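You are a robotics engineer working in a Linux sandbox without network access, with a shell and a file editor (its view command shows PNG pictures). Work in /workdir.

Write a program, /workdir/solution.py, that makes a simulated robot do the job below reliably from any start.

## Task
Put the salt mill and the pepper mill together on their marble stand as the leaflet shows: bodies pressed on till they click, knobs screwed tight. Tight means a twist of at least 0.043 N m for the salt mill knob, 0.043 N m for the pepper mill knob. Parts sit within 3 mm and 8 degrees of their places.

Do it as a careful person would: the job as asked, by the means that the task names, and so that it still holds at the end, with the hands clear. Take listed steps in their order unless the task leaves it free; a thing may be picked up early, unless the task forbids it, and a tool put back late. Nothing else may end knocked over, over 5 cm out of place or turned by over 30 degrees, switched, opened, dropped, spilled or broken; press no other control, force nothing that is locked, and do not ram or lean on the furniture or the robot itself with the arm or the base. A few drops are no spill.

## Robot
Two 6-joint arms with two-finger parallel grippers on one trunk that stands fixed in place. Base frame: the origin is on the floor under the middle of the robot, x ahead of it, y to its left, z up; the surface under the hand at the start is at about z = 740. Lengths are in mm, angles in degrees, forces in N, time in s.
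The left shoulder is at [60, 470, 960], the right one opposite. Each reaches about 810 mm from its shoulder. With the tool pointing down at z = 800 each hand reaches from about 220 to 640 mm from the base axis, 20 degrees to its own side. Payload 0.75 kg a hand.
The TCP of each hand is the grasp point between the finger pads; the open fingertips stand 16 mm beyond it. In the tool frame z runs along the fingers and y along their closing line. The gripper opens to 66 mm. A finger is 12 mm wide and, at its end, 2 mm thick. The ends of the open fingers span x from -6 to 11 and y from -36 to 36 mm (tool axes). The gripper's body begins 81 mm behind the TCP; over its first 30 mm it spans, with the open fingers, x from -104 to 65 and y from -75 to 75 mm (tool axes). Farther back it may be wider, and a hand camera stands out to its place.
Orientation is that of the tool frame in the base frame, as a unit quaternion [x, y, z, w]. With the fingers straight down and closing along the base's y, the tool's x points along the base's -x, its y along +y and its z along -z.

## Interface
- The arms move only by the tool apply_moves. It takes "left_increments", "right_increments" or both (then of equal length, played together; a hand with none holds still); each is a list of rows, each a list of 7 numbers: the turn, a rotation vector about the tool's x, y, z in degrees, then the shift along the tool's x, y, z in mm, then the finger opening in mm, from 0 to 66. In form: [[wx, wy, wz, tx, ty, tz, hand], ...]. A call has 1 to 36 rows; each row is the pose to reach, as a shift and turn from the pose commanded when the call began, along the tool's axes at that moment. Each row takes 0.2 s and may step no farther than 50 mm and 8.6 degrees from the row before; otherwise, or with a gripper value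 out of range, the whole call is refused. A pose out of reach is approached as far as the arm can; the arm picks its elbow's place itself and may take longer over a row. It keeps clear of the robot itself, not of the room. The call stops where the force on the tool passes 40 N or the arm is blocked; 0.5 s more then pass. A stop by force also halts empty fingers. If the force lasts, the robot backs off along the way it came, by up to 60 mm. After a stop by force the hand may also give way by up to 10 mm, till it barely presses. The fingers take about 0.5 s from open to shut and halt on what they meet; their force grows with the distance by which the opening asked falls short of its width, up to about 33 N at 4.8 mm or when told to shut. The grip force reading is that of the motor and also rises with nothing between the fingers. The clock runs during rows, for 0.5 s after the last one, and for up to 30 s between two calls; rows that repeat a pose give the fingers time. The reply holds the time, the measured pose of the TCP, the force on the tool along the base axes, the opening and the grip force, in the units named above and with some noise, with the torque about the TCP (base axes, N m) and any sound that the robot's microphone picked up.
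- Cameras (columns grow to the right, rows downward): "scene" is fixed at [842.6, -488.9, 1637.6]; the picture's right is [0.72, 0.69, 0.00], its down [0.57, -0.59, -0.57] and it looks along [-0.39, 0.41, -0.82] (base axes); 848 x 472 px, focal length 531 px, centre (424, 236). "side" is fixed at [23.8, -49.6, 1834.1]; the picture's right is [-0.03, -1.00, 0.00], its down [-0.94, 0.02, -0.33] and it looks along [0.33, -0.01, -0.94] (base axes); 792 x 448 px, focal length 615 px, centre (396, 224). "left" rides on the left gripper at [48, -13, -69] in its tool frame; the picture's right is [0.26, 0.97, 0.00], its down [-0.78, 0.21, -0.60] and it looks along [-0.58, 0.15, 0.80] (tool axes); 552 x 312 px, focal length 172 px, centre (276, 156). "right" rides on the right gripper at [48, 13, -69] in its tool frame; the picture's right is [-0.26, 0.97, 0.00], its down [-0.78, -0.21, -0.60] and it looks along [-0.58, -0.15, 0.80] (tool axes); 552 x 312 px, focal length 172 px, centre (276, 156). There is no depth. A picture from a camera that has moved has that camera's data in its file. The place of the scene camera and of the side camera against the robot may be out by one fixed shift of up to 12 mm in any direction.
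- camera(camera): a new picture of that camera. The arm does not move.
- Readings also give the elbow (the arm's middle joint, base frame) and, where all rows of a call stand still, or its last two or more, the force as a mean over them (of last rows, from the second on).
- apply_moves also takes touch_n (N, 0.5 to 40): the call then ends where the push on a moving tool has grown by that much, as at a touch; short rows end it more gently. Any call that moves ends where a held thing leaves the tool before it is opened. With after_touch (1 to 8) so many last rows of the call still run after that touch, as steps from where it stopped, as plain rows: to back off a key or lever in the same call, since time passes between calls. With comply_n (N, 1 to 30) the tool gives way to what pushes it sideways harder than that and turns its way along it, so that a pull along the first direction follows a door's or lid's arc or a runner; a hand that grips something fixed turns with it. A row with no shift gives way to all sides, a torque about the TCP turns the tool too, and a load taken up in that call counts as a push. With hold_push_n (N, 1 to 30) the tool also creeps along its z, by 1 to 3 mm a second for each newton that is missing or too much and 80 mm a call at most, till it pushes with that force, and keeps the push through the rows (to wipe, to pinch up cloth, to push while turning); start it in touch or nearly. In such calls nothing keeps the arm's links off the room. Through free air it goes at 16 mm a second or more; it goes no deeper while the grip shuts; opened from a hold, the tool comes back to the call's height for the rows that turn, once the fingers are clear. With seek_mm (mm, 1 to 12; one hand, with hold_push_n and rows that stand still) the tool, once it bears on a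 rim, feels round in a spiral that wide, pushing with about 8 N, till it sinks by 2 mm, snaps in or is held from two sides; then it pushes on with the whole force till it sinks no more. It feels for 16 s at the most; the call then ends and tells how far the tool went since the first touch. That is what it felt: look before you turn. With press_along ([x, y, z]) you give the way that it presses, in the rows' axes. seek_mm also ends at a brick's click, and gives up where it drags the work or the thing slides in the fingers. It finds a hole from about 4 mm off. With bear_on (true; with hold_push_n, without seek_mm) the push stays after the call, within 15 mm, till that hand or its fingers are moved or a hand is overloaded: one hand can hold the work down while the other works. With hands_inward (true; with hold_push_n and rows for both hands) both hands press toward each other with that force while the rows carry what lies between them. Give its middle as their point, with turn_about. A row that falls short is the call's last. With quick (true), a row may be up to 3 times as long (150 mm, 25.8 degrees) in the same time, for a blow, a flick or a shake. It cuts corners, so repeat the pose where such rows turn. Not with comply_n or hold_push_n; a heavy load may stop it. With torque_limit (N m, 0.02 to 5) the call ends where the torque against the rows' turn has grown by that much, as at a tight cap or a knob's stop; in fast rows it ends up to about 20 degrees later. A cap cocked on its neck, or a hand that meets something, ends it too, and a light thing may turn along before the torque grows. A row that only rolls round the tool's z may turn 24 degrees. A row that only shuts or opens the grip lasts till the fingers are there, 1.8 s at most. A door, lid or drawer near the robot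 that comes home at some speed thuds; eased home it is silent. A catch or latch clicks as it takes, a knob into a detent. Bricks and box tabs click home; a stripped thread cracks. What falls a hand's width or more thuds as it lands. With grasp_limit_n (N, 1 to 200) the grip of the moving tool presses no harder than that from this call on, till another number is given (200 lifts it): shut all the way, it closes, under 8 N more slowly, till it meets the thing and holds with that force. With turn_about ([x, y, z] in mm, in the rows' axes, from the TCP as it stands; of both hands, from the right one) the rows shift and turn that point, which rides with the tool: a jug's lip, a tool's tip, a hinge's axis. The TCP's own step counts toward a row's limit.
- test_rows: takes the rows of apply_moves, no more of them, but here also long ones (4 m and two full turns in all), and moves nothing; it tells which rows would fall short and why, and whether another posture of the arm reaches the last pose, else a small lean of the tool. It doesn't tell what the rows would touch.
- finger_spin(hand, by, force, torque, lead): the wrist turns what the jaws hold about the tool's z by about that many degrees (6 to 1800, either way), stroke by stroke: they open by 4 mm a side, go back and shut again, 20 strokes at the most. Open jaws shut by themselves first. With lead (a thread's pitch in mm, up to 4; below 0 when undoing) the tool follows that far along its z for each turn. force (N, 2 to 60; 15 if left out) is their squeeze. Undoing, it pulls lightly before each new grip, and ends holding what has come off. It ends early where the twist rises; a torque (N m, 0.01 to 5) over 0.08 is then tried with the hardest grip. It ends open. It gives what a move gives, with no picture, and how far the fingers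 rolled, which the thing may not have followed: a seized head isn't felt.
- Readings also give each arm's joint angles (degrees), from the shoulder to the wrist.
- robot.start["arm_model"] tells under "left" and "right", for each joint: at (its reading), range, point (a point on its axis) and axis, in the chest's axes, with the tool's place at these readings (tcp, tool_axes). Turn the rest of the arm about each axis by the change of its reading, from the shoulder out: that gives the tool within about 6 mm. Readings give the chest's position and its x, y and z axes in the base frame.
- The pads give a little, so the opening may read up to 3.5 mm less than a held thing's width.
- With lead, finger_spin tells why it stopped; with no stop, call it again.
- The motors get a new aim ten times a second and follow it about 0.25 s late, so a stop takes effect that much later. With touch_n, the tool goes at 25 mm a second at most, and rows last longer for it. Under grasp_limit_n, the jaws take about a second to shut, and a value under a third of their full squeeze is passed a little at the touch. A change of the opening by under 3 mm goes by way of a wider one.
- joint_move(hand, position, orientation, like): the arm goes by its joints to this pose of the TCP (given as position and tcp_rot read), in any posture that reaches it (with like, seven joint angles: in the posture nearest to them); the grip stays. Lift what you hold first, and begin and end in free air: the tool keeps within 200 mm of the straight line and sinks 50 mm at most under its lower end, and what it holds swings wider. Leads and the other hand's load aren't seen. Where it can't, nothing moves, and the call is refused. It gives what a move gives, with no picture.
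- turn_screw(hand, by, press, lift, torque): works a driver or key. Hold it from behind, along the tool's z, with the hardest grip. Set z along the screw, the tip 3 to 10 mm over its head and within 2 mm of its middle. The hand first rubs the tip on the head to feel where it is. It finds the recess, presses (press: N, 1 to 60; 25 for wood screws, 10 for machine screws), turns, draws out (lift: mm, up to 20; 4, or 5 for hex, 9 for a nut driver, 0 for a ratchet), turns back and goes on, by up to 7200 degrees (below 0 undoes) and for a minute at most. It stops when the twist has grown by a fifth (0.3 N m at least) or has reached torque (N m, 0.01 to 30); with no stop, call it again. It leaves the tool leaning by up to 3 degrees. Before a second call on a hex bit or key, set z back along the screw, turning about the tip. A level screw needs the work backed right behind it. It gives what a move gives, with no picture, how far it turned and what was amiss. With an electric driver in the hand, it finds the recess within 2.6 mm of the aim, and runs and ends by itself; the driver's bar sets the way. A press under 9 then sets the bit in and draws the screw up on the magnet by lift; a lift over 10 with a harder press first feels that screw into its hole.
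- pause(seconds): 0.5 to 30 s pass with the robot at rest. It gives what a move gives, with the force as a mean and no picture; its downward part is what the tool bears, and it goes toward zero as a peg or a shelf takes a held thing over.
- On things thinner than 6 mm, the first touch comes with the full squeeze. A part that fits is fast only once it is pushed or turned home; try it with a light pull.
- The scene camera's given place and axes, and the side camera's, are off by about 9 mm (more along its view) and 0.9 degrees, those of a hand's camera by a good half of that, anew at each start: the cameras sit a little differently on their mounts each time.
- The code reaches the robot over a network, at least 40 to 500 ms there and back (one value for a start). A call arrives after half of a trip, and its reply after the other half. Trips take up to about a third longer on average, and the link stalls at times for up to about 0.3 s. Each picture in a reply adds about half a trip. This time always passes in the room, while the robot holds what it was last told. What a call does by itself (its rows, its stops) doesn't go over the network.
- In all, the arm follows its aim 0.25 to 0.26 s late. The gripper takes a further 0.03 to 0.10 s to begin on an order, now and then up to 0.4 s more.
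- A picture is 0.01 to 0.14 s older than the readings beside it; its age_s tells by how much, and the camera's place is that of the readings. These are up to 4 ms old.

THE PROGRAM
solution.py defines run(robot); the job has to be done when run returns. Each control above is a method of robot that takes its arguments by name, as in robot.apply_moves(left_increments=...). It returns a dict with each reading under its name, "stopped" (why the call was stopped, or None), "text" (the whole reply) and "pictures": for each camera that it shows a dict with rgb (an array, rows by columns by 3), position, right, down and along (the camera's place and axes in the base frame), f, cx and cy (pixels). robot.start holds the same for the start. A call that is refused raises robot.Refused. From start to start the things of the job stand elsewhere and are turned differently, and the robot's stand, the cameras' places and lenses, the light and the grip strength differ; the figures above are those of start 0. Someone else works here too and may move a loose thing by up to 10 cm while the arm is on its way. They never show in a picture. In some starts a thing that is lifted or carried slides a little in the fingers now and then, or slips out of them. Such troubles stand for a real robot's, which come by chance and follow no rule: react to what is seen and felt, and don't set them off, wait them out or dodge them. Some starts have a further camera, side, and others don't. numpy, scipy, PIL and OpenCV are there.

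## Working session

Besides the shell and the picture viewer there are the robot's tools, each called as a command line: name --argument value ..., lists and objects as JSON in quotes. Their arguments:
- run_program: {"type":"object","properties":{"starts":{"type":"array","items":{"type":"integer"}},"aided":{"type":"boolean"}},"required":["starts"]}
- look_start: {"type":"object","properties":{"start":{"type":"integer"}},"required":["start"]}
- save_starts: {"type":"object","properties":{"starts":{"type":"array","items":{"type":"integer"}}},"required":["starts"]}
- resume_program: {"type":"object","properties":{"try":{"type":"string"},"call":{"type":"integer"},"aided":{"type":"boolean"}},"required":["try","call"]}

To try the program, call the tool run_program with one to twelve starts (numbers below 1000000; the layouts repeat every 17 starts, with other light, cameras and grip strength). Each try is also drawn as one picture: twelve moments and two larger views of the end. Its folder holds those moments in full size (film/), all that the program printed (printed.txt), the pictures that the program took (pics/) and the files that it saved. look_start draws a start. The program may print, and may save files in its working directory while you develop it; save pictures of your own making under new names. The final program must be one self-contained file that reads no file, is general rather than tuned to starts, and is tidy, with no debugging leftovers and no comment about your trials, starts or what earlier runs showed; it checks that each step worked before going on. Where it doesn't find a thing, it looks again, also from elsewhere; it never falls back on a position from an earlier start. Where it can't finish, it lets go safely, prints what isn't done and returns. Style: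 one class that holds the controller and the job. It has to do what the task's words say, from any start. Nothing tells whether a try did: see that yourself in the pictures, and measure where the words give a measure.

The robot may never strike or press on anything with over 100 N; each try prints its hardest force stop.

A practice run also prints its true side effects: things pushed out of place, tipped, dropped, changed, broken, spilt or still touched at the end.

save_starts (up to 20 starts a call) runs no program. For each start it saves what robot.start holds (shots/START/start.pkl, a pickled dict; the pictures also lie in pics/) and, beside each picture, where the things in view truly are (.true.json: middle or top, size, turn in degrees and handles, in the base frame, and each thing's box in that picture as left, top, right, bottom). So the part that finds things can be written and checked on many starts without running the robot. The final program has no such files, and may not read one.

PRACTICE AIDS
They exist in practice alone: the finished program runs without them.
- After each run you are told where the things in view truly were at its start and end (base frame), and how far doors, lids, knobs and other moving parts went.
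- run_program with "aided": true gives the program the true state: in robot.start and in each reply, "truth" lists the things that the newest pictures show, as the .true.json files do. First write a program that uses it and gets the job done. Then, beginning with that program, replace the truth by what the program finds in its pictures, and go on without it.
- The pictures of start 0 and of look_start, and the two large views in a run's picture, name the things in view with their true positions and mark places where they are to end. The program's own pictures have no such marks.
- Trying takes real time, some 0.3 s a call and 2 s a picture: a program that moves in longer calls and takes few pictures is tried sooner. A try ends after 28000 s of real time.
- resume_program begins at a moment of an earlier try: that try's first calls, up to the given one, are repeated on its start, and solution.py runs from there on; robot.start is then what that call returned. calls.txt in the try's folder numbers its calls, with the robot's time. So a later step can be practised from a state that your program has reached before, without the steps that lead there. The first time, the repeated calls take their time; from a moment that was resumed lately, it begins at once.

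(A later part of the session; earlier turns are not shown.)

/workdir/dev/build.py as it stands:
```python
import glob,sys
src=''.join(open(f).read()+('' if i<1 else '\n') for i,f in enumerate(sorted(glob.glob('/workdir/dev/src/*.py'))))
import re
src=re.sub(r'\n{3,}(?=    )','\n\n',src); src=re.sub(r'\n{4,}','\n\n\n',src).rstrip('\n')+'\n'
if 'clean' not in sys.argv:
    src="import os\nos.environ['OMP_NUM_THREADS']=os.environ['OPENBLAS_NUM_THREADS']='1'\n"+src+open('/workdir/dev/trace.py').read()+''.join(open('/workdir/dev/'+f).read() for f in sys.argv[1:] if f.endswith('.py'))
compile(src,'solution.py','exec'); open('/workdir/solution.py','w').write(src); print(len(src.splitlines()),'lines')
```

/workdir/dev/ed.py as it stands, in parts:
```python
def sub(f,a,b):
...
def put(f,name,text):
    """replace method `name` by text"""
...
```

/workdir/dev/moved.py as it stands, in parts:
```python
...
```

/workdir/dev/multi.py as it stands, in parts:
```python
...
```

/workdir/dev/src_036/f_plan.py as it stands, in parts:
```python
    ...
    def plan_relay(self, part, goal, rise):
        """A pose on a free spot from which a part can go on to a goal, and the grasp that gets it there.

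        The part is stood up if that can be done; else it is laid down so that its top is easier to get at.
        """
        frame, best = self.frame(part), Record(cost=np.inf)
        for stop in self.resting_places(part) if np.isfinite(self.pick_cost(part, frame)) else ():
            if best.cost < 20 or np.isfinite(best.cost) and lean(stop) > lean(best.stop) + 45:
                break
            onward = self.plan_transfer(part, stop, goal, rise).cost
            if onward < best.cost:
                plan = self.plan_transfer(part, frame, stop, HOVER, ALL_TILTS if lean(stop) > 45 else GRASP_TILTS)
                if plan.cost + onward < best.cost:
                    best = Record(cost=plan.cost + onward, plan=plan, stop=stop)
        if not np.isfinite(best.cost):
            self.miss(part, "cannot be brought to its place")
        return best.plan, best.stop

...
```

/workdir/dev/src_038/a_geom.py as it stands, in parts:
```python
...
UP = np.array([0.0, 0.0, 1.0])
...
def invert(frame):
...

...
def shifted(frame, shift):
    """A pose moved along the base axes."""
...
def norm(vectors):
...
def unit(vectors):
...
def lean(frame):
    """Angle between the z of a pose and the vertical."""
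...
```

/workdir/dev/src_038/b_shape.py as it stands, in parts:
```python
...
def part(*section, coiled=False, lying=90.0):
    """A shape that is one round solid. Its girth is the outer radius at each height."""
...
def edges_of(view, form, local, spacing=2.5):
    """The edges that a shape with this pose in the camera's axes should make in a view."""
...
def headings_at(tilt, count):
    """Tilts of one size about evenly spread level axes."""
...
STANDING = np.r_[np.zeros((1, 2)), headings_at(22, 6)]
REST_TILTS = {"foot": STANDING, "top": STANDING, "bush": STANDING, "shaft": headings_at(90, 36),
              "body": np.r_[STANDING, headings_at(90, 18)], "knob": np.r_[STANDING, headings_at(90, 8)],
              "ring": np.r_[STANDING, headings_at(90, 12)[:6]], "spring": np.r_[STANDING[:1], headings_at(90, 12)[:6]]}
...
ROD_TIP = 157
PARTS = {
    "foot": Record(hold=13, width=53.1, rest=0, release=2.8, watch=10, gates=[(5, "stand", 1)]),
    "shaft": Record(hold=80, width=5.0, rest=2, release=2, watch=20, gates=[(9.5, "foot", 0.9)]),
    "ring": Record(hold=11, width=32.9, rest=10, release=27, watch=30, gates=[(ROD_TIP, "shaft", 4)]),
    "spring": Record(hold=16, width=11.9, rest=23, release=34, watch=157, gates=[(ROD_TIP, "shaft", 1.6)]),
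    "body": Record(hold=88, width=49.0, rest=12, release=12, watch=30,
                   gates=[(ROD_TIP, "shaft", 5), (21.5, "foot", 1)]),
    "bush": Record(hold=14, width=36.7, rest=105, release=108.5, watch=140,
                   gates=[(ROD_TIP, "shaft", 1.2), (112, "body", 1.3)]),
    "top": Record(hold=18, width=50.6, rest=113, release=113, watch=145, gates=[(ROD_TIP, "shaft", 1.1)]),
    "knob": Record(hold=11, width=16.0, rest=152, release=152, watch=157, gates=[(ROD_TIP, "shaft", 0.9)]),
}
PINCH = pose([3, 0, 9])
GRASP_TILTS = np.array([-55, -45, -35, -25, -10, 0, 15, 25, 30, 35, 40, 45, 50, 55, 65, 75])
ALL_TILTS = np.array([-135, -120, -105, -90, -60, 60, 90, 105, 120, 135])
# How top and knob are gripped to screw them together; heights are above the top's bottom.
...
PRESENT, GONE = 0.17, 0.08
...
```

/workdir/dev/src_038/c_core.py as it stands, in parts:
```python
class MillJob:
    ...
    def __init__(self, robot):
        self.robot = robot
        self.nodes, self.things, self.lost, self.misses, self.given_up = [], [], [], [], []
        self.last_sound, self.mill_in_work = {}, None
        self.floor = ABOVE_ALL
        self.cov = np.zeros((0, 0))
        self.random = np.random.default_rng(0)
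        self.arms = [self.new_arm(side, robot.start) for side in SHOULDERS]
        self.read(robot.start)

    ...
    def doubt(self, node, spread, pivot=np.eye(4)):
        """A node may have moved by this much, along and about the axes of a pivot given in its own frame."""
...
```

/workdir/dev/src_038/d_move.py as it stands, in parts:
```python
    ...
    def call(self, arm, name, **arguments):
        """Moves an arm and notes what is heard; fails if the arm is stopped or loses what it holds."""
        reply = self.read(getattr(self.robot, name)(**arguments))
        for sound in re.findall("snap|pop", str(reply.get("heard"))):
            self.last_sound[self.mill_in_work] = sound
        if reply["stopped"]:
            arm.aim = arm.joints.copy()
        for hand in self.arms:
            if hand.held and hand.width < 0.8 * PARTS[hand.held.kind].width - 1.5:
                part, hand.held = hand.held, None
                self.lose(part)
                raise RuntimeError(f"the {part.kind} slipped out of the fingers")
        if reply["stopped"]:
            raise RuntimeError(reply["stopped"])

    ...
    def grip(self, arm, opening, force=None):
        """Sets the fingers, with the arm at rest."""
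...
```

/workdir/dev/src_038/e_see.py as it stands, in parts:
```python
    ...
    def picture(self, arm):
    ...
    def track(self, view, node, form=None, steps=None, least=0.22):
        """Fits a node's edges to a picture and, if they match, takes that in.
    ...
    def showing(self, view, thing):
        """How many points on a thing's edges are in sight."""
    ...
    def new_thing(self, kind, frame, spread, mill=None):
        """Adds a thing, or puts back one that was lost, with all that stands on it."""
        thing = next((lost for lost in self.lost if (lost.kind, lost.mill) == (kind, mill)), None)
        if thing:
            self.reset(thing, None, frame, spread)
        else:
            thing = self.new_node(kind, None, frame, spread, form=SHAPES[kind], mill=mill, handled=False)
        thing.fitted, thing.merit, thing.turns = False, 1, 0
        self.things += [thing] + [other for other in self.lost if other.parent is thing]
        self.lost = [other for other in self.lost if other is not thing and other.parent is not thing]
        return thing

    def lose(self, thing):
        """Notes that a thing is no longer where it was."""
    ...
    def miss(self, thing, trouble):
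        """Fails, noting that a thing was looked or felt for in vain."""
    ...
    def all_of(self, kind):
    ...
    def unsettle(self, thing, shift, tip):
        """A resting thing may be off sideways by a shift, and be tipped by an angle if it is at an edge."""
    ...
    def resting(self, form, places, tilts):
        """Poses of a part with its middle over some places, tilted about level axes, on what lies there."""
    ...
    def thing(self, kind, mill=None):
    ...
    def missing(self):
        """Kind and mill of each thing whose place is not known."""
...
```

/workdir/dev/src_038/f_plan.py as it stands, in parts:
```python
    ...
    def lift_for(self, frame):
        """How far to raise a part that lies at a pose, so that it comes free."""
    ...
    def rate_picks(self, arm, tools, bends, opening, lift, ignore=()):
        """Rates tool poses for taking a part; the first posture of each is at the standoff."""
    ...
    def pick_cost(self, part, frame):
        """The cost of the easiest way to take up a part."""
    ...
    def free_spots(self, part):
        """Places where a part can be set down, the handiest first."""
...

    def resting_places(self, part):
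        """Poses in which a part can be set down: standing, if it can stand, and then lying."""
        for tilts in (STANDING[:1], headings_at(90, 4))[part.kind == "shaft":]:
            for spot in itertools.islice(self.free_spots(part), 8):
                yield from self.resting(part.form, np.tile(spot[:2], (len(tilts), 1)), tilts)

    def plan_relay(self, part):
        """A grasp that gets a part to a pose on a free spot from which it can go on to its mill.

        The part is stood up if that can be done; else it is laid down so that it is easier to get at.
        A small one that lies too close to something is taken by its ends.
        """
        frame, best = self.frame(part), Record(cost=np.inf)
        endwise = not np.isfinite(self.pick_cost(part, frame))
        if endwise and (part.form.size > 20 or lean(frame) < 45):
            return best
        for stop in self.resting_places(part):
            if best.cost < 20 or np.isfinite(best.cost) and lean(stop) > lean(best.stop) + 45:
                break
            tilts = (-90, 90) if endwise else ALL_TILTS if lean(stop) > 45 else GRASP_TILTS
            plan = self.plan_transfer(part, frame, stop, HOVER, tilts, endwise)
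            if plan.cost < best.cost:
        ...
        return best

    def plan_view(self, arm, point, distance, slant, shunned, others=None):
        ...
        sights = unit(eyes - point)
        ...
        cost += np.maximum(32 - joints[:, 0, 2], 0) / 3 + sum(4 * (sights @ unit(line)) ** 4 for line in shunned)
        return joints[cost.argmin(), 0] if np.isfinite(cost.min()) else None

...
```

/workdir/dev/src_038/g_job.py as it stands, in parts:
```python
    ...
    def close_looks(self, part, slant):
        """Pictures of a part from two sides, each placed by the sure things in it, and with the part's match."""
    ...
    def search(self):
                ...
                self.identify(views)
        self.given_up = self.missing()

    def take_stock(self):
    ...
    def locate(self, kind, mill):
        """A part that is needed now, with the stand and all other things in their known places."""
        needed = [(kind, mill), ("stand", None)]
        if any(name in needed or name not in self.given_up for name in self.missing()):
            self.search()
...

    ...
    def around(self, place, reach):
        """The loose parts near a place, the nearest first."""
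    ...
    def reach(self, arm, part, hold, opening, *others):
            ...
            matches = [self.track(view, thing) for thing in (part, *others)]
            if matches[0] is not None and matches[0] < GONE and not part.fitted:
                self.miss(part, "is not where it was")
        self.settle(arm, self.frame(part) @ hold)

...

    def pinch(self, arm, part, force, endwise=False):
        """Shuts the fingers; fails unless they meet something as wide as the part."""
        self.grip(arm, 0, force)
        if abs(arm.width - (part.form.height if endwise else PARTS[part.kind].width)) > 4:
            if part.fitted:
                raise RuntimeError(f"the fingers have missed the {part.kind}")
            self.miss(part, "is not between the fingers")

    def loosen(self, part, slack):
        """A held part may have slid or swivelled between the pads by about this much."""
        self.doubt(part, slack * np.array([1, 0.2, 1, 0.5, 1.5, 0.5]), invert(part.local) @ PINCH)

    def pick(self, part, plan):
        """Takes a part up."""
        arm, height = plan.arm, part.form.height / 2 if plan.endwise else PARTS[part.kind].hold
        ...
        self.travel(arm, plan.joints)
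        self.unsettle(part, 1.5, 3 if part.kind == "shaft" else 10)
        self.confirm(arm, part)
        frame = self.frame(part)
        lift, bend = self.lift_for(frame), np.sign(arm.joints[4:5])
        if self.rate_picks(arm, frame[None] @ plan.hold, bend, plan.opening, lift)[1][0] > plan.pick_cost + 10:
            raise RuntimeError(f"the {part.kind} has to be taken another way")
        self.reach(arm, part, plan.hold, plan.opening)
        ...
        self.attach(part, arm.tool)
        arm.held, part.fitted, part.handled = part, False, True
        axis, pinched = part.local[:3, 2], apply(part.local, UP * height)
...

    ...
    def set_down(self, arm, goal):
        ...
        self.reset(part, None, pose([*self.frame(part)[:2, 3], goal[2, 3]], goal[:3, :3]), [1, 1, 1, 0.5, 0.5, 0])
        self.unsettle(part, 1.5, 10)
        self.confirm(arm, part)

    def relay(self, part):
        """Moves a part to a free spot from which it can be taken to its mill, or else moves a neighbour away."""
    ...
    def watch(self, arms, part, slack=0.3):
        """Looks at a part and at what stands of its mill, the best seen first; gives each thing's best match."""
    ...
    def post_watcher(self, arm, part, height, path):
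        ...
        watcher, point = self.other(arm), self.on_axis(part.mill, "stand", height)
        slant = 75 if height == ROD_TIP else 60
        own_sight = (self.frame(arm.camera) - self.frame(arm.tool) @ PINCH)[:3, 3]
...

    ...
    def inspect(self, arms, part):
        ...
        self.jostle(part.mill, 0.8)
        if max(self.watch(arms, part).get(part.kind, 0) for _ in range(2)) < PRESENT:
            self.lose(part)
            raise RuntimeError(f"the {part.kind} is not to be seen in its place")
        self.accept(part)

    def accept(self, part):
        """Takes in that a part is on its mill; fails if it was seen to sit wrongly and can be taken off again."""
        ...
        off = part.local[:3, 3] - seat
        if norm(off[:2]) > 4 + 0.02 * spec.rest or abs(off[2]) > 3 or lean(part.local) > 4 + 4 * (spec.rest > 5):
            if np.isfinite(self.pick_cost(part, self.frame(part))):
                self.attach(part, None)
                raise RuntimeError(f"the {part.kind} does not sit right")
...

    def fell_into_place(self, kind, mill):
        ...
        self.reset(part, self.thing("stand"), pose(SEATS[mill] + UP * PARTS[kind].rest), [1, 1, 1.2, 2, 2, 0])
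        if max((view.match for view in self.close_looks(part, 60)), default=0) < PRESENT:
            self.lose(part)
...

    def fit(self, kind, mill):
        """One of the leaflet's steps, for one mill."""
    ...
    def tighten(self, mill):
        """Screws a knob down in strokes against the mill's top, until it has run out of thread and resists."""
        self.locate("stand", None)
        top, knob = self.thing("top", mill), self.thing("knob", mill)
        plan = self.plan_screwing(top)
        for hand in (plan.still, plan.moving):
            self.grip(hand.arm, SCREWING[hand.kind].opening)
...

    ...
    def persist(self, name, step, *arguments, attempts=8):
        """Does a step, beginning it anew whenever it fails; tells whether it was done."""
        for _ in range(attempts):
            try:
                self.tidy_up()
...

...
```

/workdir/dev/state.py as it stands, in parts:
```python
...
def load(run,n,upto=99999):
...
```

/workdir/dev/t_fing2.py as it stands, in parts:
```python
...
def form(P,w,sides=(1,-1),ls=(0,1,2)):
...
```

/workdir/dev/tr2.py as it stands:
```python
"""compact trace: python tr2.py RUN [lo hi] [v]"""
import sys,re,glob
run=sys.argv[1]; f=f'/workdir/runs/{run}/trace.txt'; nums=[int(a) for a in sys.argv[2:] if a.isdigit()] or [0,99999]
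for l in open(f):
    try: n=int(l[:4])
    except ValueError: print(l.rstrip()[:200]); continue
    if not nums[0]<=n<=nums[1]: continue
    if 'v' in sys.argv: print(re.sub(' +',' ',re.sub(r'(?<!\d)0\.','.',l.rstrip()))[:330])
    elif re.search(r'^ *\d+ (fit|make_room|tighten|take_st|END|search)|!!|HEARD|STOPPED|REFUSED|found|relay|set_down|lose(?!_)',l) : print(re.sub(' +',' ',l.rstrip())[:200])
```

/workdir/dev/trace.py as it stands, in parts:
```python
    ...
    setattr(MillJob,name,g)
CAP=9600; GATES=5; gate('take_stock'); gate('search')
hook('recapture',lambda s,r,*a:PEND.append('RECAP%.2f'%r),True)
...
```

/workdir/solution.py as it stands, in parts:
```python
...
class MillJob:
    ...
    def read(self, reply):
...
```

```bash
cd /workdir/dev; for a in "036_start13 660 900" "036_start8 680 900" "037_start8 255 420" "037_start8 1930 2300" "037_start10 1005 1100"; do echo == $a; python tr2.py $a | cut -c1-130 | head -14; done
```

```text
== 036_start13 660 900
 671 STOPPED stopped in row 7 (right hand): the held thing left the tool; the commanded pose is now the measured one
 671 lose Pbody
 671 !! the body slipped out of the fingers
 673 fit body pepper [t1075 r2346 c217]
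 695 found Pbod0.56 missing []
 760 HEARD snap
 773 fit bush salt [t1225 r2508 c228]
 839 fit bush pepper [t1318 r2642 c233]
== 036_start8 680 900
 691 lose Pbody
 691 !! the body slipped out of the fingers
 692 STOPPED stopped (right hand): the held thing left the tool; the commanded pose is now the measured one
 694 fit body pepper [t1019 r2266 c188]
 728 found Pbod0.47/91 missing []
 736 lose Pbody
 736 found Pbod0.50/91 missing []
 798 HEARD snap
 810 fit bush salt [t1185 r2437 c202]
 864 fit bush pepper [t1257 r2539 c206]
 880 REFUSED joint_move it found no way there; nothing moved
== 037_start8 255 420
 265 STOPPED stopped (left hand): the held thing left the tool; the commanded pose is now the measured one
 265 lose Sfoot
 265 !! the foot slipped out of the fingers
 267 fit foot salt [t420 r605 c54]
 293 found Sfoo0.28/14 missing []
 302 lose Sfoot
 302 found Sfoo0.37/15 missing []
 359 fit foot pepper [t612 r1808 c141]
 372 REFUSED joint_move it found no way there; nothing moved
 402 fit shaft salt [t672 r1882 c145]
 406 lose Sshaft
 406 !! the shaft is not where it was
 408 fit shaft salt [t684 r1893 c147]
== 037_start8 1930 2300
1939 lose Sknob
1939 !! the knob slipped out of the fingers
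1940 STOPPED stopped (left hand): the held thing left the tool; the commanded pose is now the measured one
1942 fit knob salt [t2999 r4321 c477]
1997 found Skno0.06 missing [('shaft', 'pepper')]
2009 lose Sknob
2009 found Skno0.06/8 missing [('shaft', 'pepper')]
2018 lose Sknob
2018 found Skno0.10 missing [('shaft', 'pepper')]
2194 found Psha0.06/93 missing []
2202 lose Pshaft
2202 relay Sknob [t3391 r4730 c550]
2214 set_down right
2227 relay Sknob [t3446 r4789 c557]
== 037_start10 1005 1100
1014 STOPPED stopped in row 6 (right hand): the held thing left the tool; the commanded pose is now the measured one
1014 lose Ptop
1014 !! the top slipped out of the fingers
1016 fit top pepper [t1244 r2797 c251]
1042 found Ptop0.47 missing []
1095 fit knob salt [t1339 r2921 c258]
```

```bash
cd /workdir/dev; cat > e60.py <<'E'
from ed import *
# constants
sub('b_shape','''    "foot": Record(hold=13, width=53.1, rest=0, release=2.8, watch=10, gates=[(5, "stand", 1)]),
    "shaft": Record(hold=80, width=5.0, rest=2, release=2, watch=20, gates=[(9.5, "foot", 0.9)]),
    "ring": Record(hold=11, width=32.9, rest=10, release=27, watch=30, gates=[(ROD_TIP, "shaft", 4)]),
    "spring": Record(hold=16, width=11.9, rest=23, release=34, watch=157, gates=[(ROD_TIP, "shaft", 1.6)]),
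    "body": Record(hold=88, width=49.0, rest=12, release=12, watch=30,
                   gates=[(ROD_TIP, "shaft", 5), (21.5, "foot", 1)]),
    "bush": Record(hold=14, width=36.7, rest=105, release=108.5, watch=140,
                   gates=[(ROD_TIP, "shaft", 1.2), (112, "body", 1.3)]),
    "top": Record(hold=18, width=50.6, rest=113, release=113, watch=145, gates=[(ROD_TIP, "shaft", 1.1)]),
    "knob": Record(hold=11, width=16.0, rest=152, release=152, watch=157, gates=[(ROD_TIP, "shaft", 0.9)]),
''','''    "foot": Record(hold=13, width=53.1, rest=0, play=2.5, release=2.8, watch=10, gates=[(5, "stand", 1)]),
    "shaft": Record(hold=80, width=5.0, rest=2, play=4.5, release=2, watch=20, gates=[(9.5, "foot", 0.9)]),
    "ring": Record(hold=11, width=32.9, rest=10, play=4, release=27, watch=30, gates=[(ROD_TIP, "shaft", 4)]),
    "spring": Record(hold=16, width=11.9, rest=23, play=5, release=34, watch=157, gates=[(ROD_TIP, "shaft", 1.6)]),
    "body": Record(hold=88, width=49.0, rest=12, play=4, release=12, watch=30,
                   gates=[(ROD_TIP, "shaft", 5), (21.5, "foot", 1)]),
    "bush": Record(hold=14, width=36.7, rest=105, play=4, release=108.5, watch=140,
                   gates=[(ROD_TIP, "shaft", 1.2), (112, "body", 1.3)]),
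    "top": Record(hold=18, width=50.6, rest=113, play=4, release=113, watch=145, gates=[(ROD_TIP, "shaft", 1.1)]),
    "knob": Record(hold=11, width=16.0, rest=152, play=4, release=152, watch=157, gates=[(ROD_TIP, "shaft", 0.9)]),
''')
sub('c_core','''        self.last_sound, self.mill_in_work = {}, None
''','''        self.last_sound, self.mill_in_work, self.has_fallen, self.alarms = {}, None, False, []
''')
sub('d_move','''            self.last_sound[self.mill_in_work] = sound
''','''            self.last_sound[self.mill_in_work] = sound
        self.has_fallen |= "thud" in str(reply.get("heard"))
''')
sub('e_see','thing.fitted, thing.merit, thing.turns = False, 1, 0','thing.fitted, thing.confirmed, thing.merit, thing.turns = False, False, 1, 0')
sub('g_job','''        self.given_up = self.missing()
''','''        self.given_up = [name for name in self.given_up + self.missing() if name in self.missing()]
''')
sub('g_job','''        if any(name in needed or name not in self.given_up for name in self.missing()):''',
 '''        if any(self.given_up.count(name) < (3 if name in needed else 1) for name in self.missing()):''')
put('g_job','confirm','''
    def check_presence(self, thing, match, least):
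        """Fails if a thing shows too faintly. Where it has been found again after that, the fingers decide."""
        place = self.frame(thing)[:3, 3]
        if match is not None and match < least and all(norm(place - earlier) > 15 for earlier in self.alarms):
            self.alarms.append(place)
            self.lose(thing)
            raise RuntimeError(f"the {thing.kind} is not where it was")

    def confirm(self, arm, part):
        """Looks at a part and at those of its neighbours that are in full view; fails if one of them has gone."""
        view, place = self.picture(arm), self.frame(part)[:3, 3]
        self.check_presence(part, self.track(view, part), 0.1 if part.form.coiled else 0.14)
        for other in self.around(place, 160):
            if other is not part:
                edges = edges_of(view, other.form, invert(view.camera) @ self.frame(other))
                in_view = self.showing(view, other) > 0.7 * len(edges.own) and not other.form.coiled
                self.check_presence(other, self.track(view, other), GONE * in_view)
''')
sub('g_job','''            if matches[0] is not None and matches[0] < GONE and not part.fitted:
                self.miss(part, "is not where it was")
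''','''            self.check_presence(part, matches[0], GONE * (not part.fitted))
''')
put('g_job','pinch','''
    def pinch(self, arm, part, force, endwise=False):
        """Shuts the fingers; fails unless they meet something as wide as the part."""
        width = part.form.height if endwise else PARTS[part.kind].width
        self.grip(arm, 0, force)
        if abs(arm.width - width) > max(4, 0.11 * width):
            if part.fitted and (part.kind != "knob" or arm.width > width):
                raise RuntimeError(f"the fingers have missed the {part.kind}")
            self.has_fallen = True
            self.miss(part, "is not between the fingers")
''')
put('g_job','loosen','''
    def loosen(self, part, slack):
        """A held part may have slid or swivelled between the pads by about this much; a knob is too light to slide."""
        slide = 0.35 if part.kind == "knob" else 1
        self.doubt(part, slack * np.array([slide, 0.2, slide, 0.5, 1.5, 0.5]), invert(part.local) @ PINCH)
'''.replace("; a knob is too light to slide","").replace('"""A held part may have slid or swivelled between the pads by about this much."""','"""A held part may have slid or swivelled between the pads by about this much; the pads wrap a knob better."""'))
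sub('g_job','''        self.unsettle(part, 1.5, 3 if part.kind == "shaft" else 10)
        self.confirm(arm, part)
        frame = self.frame(part)
        lift, bend = self.lift_for(frame), np.sign(arm.joints[4:5])
        if self.rate_picks(arm, frame[None] @ plan.hold, bend, plan.opening, lift)[1][0] > plan.pick_cost + 10:
''','''        self.unsettle(part, 1.5, 0 if part.confirmed else 3 if part.kind == "shaft" else 10)
        self.confirm(arm, part)
        frame, allowed, part.confirmed = self.frame(part), plan.pick_cost + (30 if part.confirmed else 10), True
        lift, bend = self.lift_for(frame), np.sign(arm.joints[4:5])
        if self.rate_picks(arm, frame[None] @ plan.hold, bend, plan.opening, lift)[1][0] > allowed:
''')
sub('g_job','arm.held, part.fitted, part.handled = part, False, True','arm.held, part.fitted, part.handled, self.has_fallen = part, False, True, False')
sub('g_job','''        self.unsettle(part, 1.5, 10)
        self.confirm(arm, part)

    def relay''','''        self.unsettle(part, 1.5, 10)
        self.confirm(arm, part)

    def relay''')
sub('g_job','''        self.lose(part)
        raise RuntimeError(f"the {part.kind} cannot be brought to its place")''','''        self.miss(part, "cannot be brought to its place")''')
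sub('g_job','slant = 75 if height == ROD_TIP else 60','slant = 75 if part.form.coiled else 60')
sub('g_job','''        if max(self.watch(arms, part).get(part.kind, 0) for _ in range(2)) < PRESENT:
            self.lose(part)
            raise RuntimeError(f"the {part.kind} is not to be seen in its place")
        self.accept(part)
''','''        if not self.is_there(part, [self.watch(arms, part).get(part.kind, 0) for _ in range(2)]):
            self.lose(part)
            raise RuntimeError(f"the {part.kind} is not in its place")
        self.accept(part)

    def is_there(self, part, matches):
        """Whether a part is on its mill. A knob that is not falls with a thud, and is felt for when it is screwed."""
        if part.kind == "knob":
            return not self.has_fallen
        return max(matches, default=0) > PRESENT + 0.015 * part.form.coiled
''')
sub('g_job','''        if norm(off[:2]) > 4 + 0.02 * spec.rest or abs(off[2]) > 3 or lean(part.local) > 4 + 4 * (spec.rest > 5):
            if np.isfinite(self.pick_cost(part, self.frame(part))):
''','''        fast = part.kind == "knob" or part.kind == "body" and self.last_sound.get(part.mill) == "snap"
        askew = lean(part.local) > (4 if spec.rest < 5 else 8)
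        if not fast and (norm(off[:2]) > 4 + 0.02 * spec.rest or abs(off[2]) > spec.play or askew):
            if np.isfinite(self.pick_cost(part, self.frame(part))):
''')
sub('g_job','''        if max((view.match for view in self.close_looks(part, 60)), default=0) < PRESENT:''','''        if not self.is_there(part, [view.match for view in self.close_looks(part, 60)]):''')
sub('g_job','''        self.locate("stand", None)
        top, knob''','''        self.locate("stand", None)
        if not self.thing("knob", mill):
            self.fit("knob", mill)
        top, knob''')
sub('g_job','''        for _ in range(attempts):
            try:''','''        self.alarms = []
        for _ in range(attempts):
            try:''')
sub('f_plan','''        return joints[cost.argmin(), 0] if''','''        for shaft in self.all_of("shaft"):
            line = (self.frame(shaft)[:3, 3] - point)[:2]
            cost += 4 * (unit(sights[:, :2]) @ unit(line)) ** 32 * (shaft.fitted and 30 < norm(line) < 130)
        return joints[cost.argmin(), 0] if''')
put('f_plan','resting_places','''
    def resting_places(self, part):
        """Poses in which a part can be let go: standing if it can stand, then lying or, if it would roll, tipped."""
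        rolls = REST_TILTS[part.kind] is STANDING
        for tilts in (STANDING[:1], headings_at(45, 8) if rolls else headings_at(90, 4))[part.kind == "shaft":]:
            for spot in itertools.islice(self.free_spots(part), 8):
                stops = self.resting(part.form, np.tile(spot[:2], (len(tilts), 1)), tilts)
                yield from shifted(stops, UP * 20 * (rolls and len(tilts) > 1))
''')
sub('f_plan','lean(stop) > lean(best.stop) + 45','lean(stop) > lean(best.stop) + 30')
sub('f_plan','ALL_TILTS if lean(stop) > 45','ALL_TILTS if lean(stop) > 30')
E
python e60.py; python build.py; sed -n 418,424p src/b_shape.py; ls snap | tr '\n' ' '; cat replay.py | head -40
```

```text
2405 lines
AREA = np.array([[236, 740], [-630, 630]])


# The leaflet's steps. Each part is gripped at "hold" above its bottom, where it is "width" across. The other heights
# are those of its bottom above the stand: it ends at "rest", the fingers let it go at "release", and the free hand
# looks at "watch". On its way down it passes "gates": a height, what it meets there, and how far off it may be.
ROD_TIP = 157
036_start10_f0214.pkl 036_start10_f0268.pkl 036_start10_f0313.pkl 036_start10_f0364.pkl 036_start10_f0381.pkl 036_start10_w0235.pkl 036_start10_w0288.pkl 036_start10_w0337.pkl 036_start13_f0166.pkl 036_start13_f0211.pkl 036_start13_f0263.pkl 036_start13_f0312.pkl 036_start13_f0366.pkl 036_start13_f0423.pkl 036_start13_f0469.pkl 036_start13_f0528.pkl 036_start13_f0574.pkl 036_start13_f0656.pkl 036_start13_f0673.pkl 036_start13_f0773.pkl 036_start13_f0839.pkl 036_start13_f0901.pkl 036_start13_f0951.pkl 036_start13_f1008.pkl 036_start13_f1060.pkl 036_start13_w0186.pkl 036_start13_w0230.pkl 036_start13_w0282.pkl 036_start13_w0336.pkl 036_start13_w0388.pkl 036_start13_w0441.pkl 036_start13_w0492.pkl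 036_start13_w0546.pkl 036_start13_w0598.pkl 036_start13_w0717.pkl 036_start13_w0795.pkl 036_start13_w0861.pkl 036_start13_w0922.pkl 036_start13_w0971.pkl 036_start13_w1029.pkl 036_start13_w1082.pkl 036_start2_f0184.pkl 036_start2_f0241.pkl 036_start2_f0291.pkl 036_start2_f0338.pkl 036_start2_f0397.pkl 036_start2_f0479.pkl 036_start2_f0526.pkl 036_start2_f0584.pkl 036_start2_f0617.pkl 036_start2_f0656.pkl 036_start2_f0661.pkl 036_start2_f0666.pkl 036_start2_f0700.pkl 036_start2_f0797.pkl 036_start2_f0852.pkl 036_start2_f0911.pkl 036_start2_w0205.pkl 036_start2_w0263.pkl 036_start2_w0311.pkl 036_start2_w0363.pkl 036_start2_w0444.pkl 036_start2_w0498.pkl 036_start2_w0550.pkl 036_start2_w0749.pkl 036_start2_w0818.pkl 036_start2_w0872.pkl 036_start2_w0931.pkl 036_start8_f0215.pkl 036_start8_f0260.pkl 036_start8_f0305.pkl 036_start8_f0353.pkl 036_start8_f0398.pkl 036_start8_f0448.pkl 036_start8_f0495.pkl 036_start8_f0549.pkl 036_start8_f0605.pkl 036_start8_f0678.pkl 036_start8_f0694.pkl 036_start8_f0810.pkl 036_start8_f0864.pkl 036_start8_f0927.pkl 036_start8_f0983.pkl 036_start8_f1043.pkl 036_start8_f1267.pkl 036_start8_w0233.pkl 036_start8_w0281.pkl 036_start8_w0327.pkl 036_start8_w0374.pkl 036_start8_w0420.pkl 036_start8_w0466.pkl 036_start8_w0516.pkl 036_start8_w0569.pkl 036_start8_w0629.pkl 036_start8_w0759.pkl 036_start8_w0830.pkl 036_start8_w0887.pkl 036_start8_w0945.pkl 036_start8_w1002.pkl 036_start8_w1064.pkl 036_start8_w1289.pkl 038_start35_188.pk 038_start35_290.pk 038_start35_300.pk 038_start35_310.pk 038_start35_320.pk 038_start40_1270.pk 038_start40_1279.pk 038_start40_502.pk 038_start40_505.pk 038_start40_510.pk 038_start40_520.pk 038_start40_576.pk 038_start40_582.pk 038_start48_1261.pk 038_start48_1262.pk 038_start48_179.pk 038_start48_259.pk 038_start48_519.pk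 038_start48_523.pk 038_start48_739.pk """replays a logged run with the present sources: j=replay(run, upto)"""
from crop import *
class Halt(BaseException): pass
class Replay:
    class Refused(Exception): pass
    def __init__(s,run,upto):
        s.run=run; s.L=pickle.load(open(f'/workdir/runs/{run}/log.pkl','rb')); s.n=0; s.upto=upto
        s.start=dict(s.L[0][2]); s.start['pictures']={c:dict(p,rgb=None) for c,p in s.start['pictures'].items()}
    def __getattr__(s,name):
        def f(**kw):
            if s.n>=s.upto: raise Halt()
            nm,kw0,r=s.L[s.n+1]
            if name=='joint_move' and (nm!=name or norm(np.array(kw['position'])-kw0['position'])>25): raise s.Refused('no way')
            if nm!=name: print('DIVERGED',s.n+1,name,nm); raise Halt()
            s.n+=1; r=dict(r)
            if name=='camera': c=kw['camera']; r['pictures']={c:dict(r['pictures'][c],rgb=picture_of(s.run,s.n,c))}
            return r
        return f
def replay(run,upto,cls=None):
    r=Replay(run,upto); j=(cls or MillJob)(r)
    try: j.run()
    except Halt: pass
    return j
def truths(run,upto=0):
    """first true place of every thing"""
    L=pickle.load(open(f'/workdir/runs/{run}/log.pkl','rb')); out=[]
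    for l in L[:max(upto,170)]:
        for t in l[2].get('truth') or []:
            if not any(t['name']==u['name'] and (t['name'] not in('mill spring','mill bush') or norm(np.array(t['centre'])-u['centre'])<9) for u in out): out.append(t)
    return out
def compare(j,TT):
    for t in j.things:
        if t.kind in PARTS:
            m=apply(j.frame(t),t.form.middle); c=[x for x in TT if t.kind in x['name'].replace('spring','sp ring' if t.kind=='x' else 'spring') and (t.kind!='ring' or 'burr' in x['name']) and (t.kind in('spring','bush') or t.mill in x['name'])]
            if not c: print(t.mill[0],t.kind,m.round(),'?','m%.2f'%t.merit); continue
            x=min(c,key=lambda x:norm(m-x['centre'])); print(t.mill[0],t.kind,m.round(),(m-x['centre']).round(1),'lean %.0f/%d'%(lean(j.frame(t)),x['tilt']),'m%.2f'%t.merit)
def load_views(run,upto,cls=None):
    """job with all pictures up to a call, without running the job"""
    r=Replay(run,upto); j=(cls or MillJob)(r); V=[]
    for n,(name,kw,rep) in enumerate(r.L[:upto+1]):
```

```bash
cd /workdir/dev; export OMP_NUM_THREADS=1 OPENBLAS_NUM_THREADS=1; python - <<'E'
from ed import *
sub('g_job','by about this much; the pads wrap a knob better."""','by about this much, the small knob by less."""')
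sub('b_shape','''# are those of its bottom above the stand: it ends at "rest", the fingers let it go at "release", and the free hand
# looks at "watch". On its way down it passes "gates": a height, what it meets there, and how far off it may be.''','''# are those of its bottom above the stand: it ends at "rest", give or take "play", the fingers let it go at "release",
# and the free hand looks at "watch". On its way down it passes "gates": a height, what it meets there, and how far off
# it may be.''')
E
python build.py; cat > t52.py <<'E'
from state import *
import time
def ld(run,n):
    j=load(run,n); j.has_fallen=False; j.alarms=[]
    for t in j.things+j.lost: t.confirmed=False
    return j
for kind in('foot','top','bush'):
    j=ld('038_start48',179); part=j.thing(kind,'pepper')
    for at in([400,-150],[330,120]):
        part.local=j.resting(part.form,np.array([at],float),np.array([[180.,0]]))[0]
        t=time.time(); p=j.plan_relay(part)
        print(kind,at,'cost',p.cost,(lean(p.stop).round(),p.stop[:3,3].round(),p.arm.side,np.degrees(np.arccos(-p.hold[2,2])).round()) if np.isfinite(p.cost) else '',round(time.time()-t))
E
timeout 500 python t52.py
```

```text
2406 lines
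foot [400, -150] cost inf  51
foot [330, 120] cost inf  1
top [400, -150] cost inf  62
top [330, 120] cost inf  62
bush [400, -150] cost inf  1
bush [330, 120] cost inf  1
```

```bash
cd /workdir/dev; python tr2.py 037_start8 1939 2300 v | cut -c1-210 | head -60
```

```text
1939 lose Sknob
1939 !! the knob slipped out of the fingers
1940 STOPPED stopped (left hand): the held thing left the tool; the commanded pose is now the measured one
1942 fit knob salt [t2999 r4321 c477]
1942 fell_into_place knob salt [t2999 r4321 c477]
1942 search [t2999 r4321 c477]
1997 identify
1997 found Skno.06 missing [('shaft', 'pepper')]
1997 close_looks Sknob 40
1997 . view
2000 . r:Pkno.52 r:Pbod.78 r:Ptop.49 r:Pfoo.39 r:Skno.42 => Sknob [ 389.8 -115. 761.5] l0
2000 . view
2006 . l:Pkno.40 l:stan.37 l:Ptop.32 l:Skno.34 => Sknob [ 389.7 -115.1 761.7] l0
2009 lose Sknob
2009 found Skno.06/8 missing [('shaft', 'pepper')]
2009 close_looks Sknob 40
2009 . view
2012 . r:Ptop.33 r:Pfoo.34 r:stan.23 r:Sbod.00 r:Sfoo.02 => Sknob [564.2 -57.5 750.2] l8
2012 . NOVIEW
2012 . view
2016 . r:Ptop.49 r:Pfoo.31 r:Prin.39 r:stan.43 r:Sbod.25 r:Stop.46 => Sknob [564.2 -57.5 750.2] l8
2018 lose Sknob
2018 found Skno.10 missing [('shaft', 'pepper')]
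2108 identify
2194 identify
2194 found Psha.06/93 missing []
2194 close_looks Pshaft 40
2194 . view
2197 . r:Psha.25 => Pshaft [ 699.4 -519.5 746.5] l92
2197 . NOVIEW
2197 . view
2200 . r:Psha.14 => Pshaft [ 699.4 -519.5 746.5] l92
2202 lose Pshaft
2202 . noplan
2202 relay Sknob [t3391 r4730 c550]
2202 . plan r t30 o66 c.2
2202 . plan l t30 o66 c.2
2202 pick Ptop
2211 . r:Ptop.72 r:Skno.14 r:Pspr.39 r:Ptop.49 r:Ptop.36 w50.5
2214 . r:Ptop.46
2214 set_down right
2225 . r:Ptop.21 r:Ptop.73 r:Prin.56
2227 . noplan
2227 relay Sknob [t3446 r4789 c557]
2227 . plan r t-25 o32 c2.3
2227 . plan l t-25 o32 c.9
2227 pick Sknob
2231 . r:Skno.01
2231 lose Sknob
2231 !! the knob is not where it was
2233 fit knob salt [t3461 r4803 c560]
2233 fell_into_place knob salt [t3461 r4803 c560]
2233 search [t3461 r4803 c560]
2264 identify
2264 found Skno.04/90 missing [('shaft', 'pepper')]
2264 close_looks Sknob 40
2264 . view
2267 . r:Ptop.62 r:Prin.36 r:Skno.14 => Sknob [259.9 -6.5 748.3] l90
2267 . view
2272 . l:Ptop.43 l:Prin.38 l:Pkno.35 l:Skno.02 => Sknob [259.9 -6.5 748.3] l90
```

```bash
cd /workdir/dev; export OMP_NUM_THREADS=1 OPENBLAS_NUM_THREADS=1; python moved.py 037_start8 "salt mill knob" | tail -3;  python multi.py 037_start8:2000 :2006; python tr2.py 038_start48 1262 2200 | cut -c1-120 | head -40; python moved.py 038_start48 "knob" | tail -4
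```

```text
salt mill knob 1933 -> 1946 [287 139 750] 0 [270 123 751] 132
1262 fit top pepper [t1771 r2950 c286]
1262 relay Ptop [t1771 r2950 c286]
1262 lose Ptop
1262 !! the top cannot be brought to its place
1262 fit top pepper [t1771 r2950 c286]
1268 found Ptop0.09 missing []
1276 lose Ptop
1276 found Ptop0.23 missing []
1276 lose Ptop
1276 found Ptop0.23 missing []
1276 relay Ptop [t1795 r2976 c289]
1276 lose Ptop
1276 !! the top cannot be brought to its place
1276 fit top pepper [t1795 r2976 c289]
1282 found Ptop0.09 missing []
1290 lose Ptop
1290 found Ptop0.22 missing []
1290 lose Ptop
1290 found Ptop0.23 missing []
1290 relay Ptop [t1820 r3004 c292]
1290 lose Ptop
1290 !! the top cannot be brought to its place
1290 fit top pepper [t1820 r3004 c292]
1296 found Ptop0.09 missing []
1304 lose Ptop
1304 found Ptop0.18 missing []
1304 lose Ptop
1304 found Ptop0.20 missing []
1304 relay Ptop [t1845 r3032 c296]
1304 lose Ptop
1304 !! the top cannot be brought to its place
1304 fit top pepper [t1845 r3032 c296]
1400 found Ptop0.15 missing []
1408 lose Ptop
1408 found Ptop0.19 missing []
1408 lose Ptop
1408 found Ptop0.19 missing []
1408 relay Ptop [t1972 r3170 c307]
1408 lose Ptop
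1408 !! the top cannot be brought to its place
salt mill knob 1707 -> 1710 [509 165 923] 90 [510 166 928] 89
salt mill knob 1714 -> 1718 [508 167 929] 90 [509 165 923] 90
salt mill knob 1732 -> 1736 [508 167 928] 89 [510 165 923] 89
salt mill knob 1737 -> 1742 [510 165 923] 89 [ 608 -108  749] 90
```

View /workdir/v/a.png

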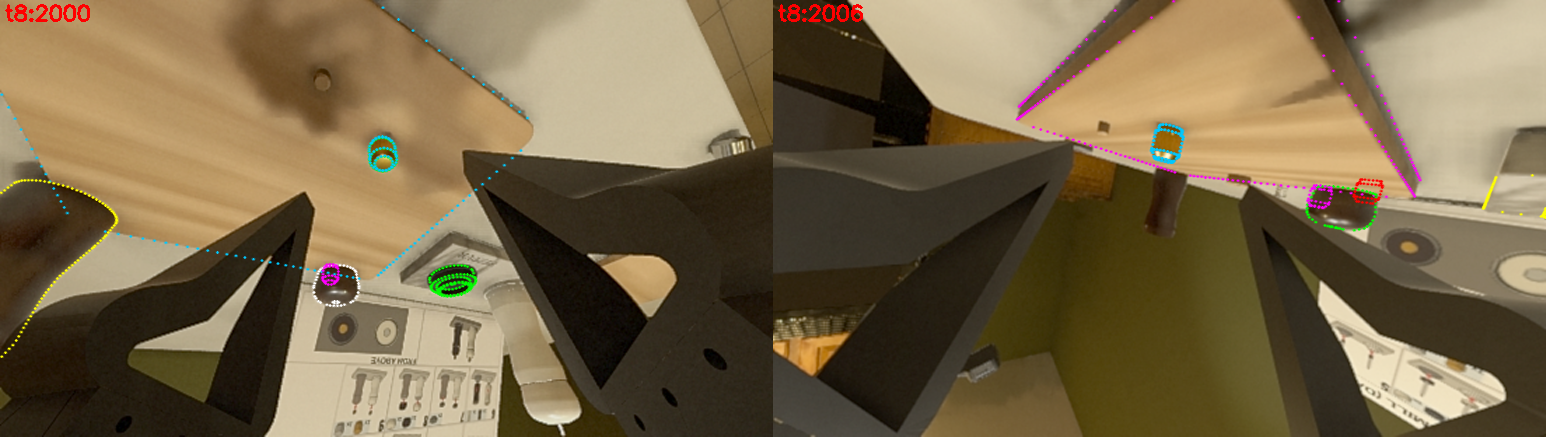

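```bash
cd /workdir/dev; export OMP_NUM_THREADS=1 OPENBLAS_NUM_THREADS=1; python - <<'E'
from ed import *
sub('b_shape','ALL_TILTS = np.array([-135, -120, -105, -90, -60, 60, 90, 105, 120, 135])','ALL_TILTS = np.array([-150, -135, -120, -105, -90, -60, 60, 90, 105, 120, 135, 150])')
put('f_plan','resting_places','''
    def resting_places(self, part):
        """Poses in which a part can be let go: standing if it can stand, then lying or, if it would roll, tipped."""
        ways = [(STANDING[:1], 0), (headings_at(55, 4), 45) if REST_TILTS[part.kind] is STANDING else (headings_at(90, 4), 0)]
        for tilts, drop in ways[part.kind == "shaft":]:
            for spot in itertools.islice(self.free_spots(part), 8):
                yield from shifted(self.resting(part.form, np.tile(spot[:2], (len(tilts), 1)), tilts), UP * drop)
''')
E
python build.py; timeout 500 python t52.py
```

```text
2405 lines
foot [400, -150] cost 21.77481924259523 (np.float64(55.0), array([360.,  73., 807.]), 'right', np.float64(135.0)) 49
foot [330, 120] cost 24.35469218220903 (np.float64(55.0), array([380., -73., 818.]), 'left', np.float64(150.0)) 55
top [400, -150] cost 18.954326188137845 (np.float64(55.0), array([420., -86., 815.]), 'left', np.float64(135.0)) 3
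top [330, 120] cost 23.015113407357653 (np.float64(55.0), array([ 360., -274.,  815.]), 'right', np.float64(150.0)) 64
bush [400, -150] cost inf  1
bush [330, 120] cost inf  2
```

```bash
cd /workdir/dev; sed -i 's/^CAP=9600/CAP=8400/' trace.py; python build.py; cat > lint.py <<'E'
import ast,sys,builtins
src=open('/workdir/solution.py').read().split('# ======== development hooks')[0]; t=ast.parse(src)
cls=[n for n in t.body if isinstance(n,ast.ClassDef)][0]; meths={f.name for f in cls.body if isinstance(f,ast.FunctionDef)}
sets={n.attr for n in ast.walk(cls) if isinstance(n,ast.Attribute) and isinstance(n.ctx,ast.Store) and getattr(n.value,'id','')=='self'}
uses={n.attr for n in ast.walk(cls) if isinstance(n,ast.Attribute) and isinstance(n.ctx,ast.Load) and getattr(n.value,'id','')=='self'}
print('undefined attrs',uses-meths-sets,'unused',(meths|sets)-uses)
top={n.name for n in t.body if isinstance(n,(ast.FunctionDef,ast.ClassDef))}|{x.id for n in t.body if isinstance(n,ast.Assign) for y in n.targets for x in ast.walk(y) if isinstance(x,ast.Name)}|{(a.asname or a.name) for n in t.body if isinstance(n,(ast.Import,ast.ImportFrom)) for a in n.names}
loads={n.id for n in ast.walk(t) if isinstance(n,ast.Name) and isinstance(n.ctx,ast.Load)}
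print('unused globals',top-loads)
for f in [n for n in t.body if isinstance(n,ast.FunctionDef)]+[f for f in cls.body if isinstance(f,ast.FunctionDef)]:
    st={n.id for n in ast.walk(f) if isinstance(n,ast.Name) and isinstance(n.ctx,ast.Store)}|{n.arg for n in ast.walk(f) if isinstance(n,ast.arg)}|{n.name for n in ast.walk(f) if isinstance(n,(ast.FunctionDef,ast.ExceptHandler))}
    ld={n.id for n in ast.walk(f) if isinstance(n,ast.Name) and isinstance(n.ctx,ast.Load)}
    u=ld-st-top-set(dir(builtins)); v=st-ld-{'_','self',f.name,None}
    if u or v: print(f.name,'undefined',u,'unused',v)
print('long',[i+1 for i,l in enumerate(src.splitlines()) if len(l)>120])
E
python lint.py; rm -rf src_039; cp -r src src_039; free -m | head -2
```

```text
2405 lines
undefined attrs set() unused {'run', '__init__'}
unused globals set()
long [242, 305, 307, 677, 738, 1370, 1486, 1612, 1638, 1648]
               total        used        free      shared  buff/cache   available
Mem:            3984         413        3259          13         569        3571
```

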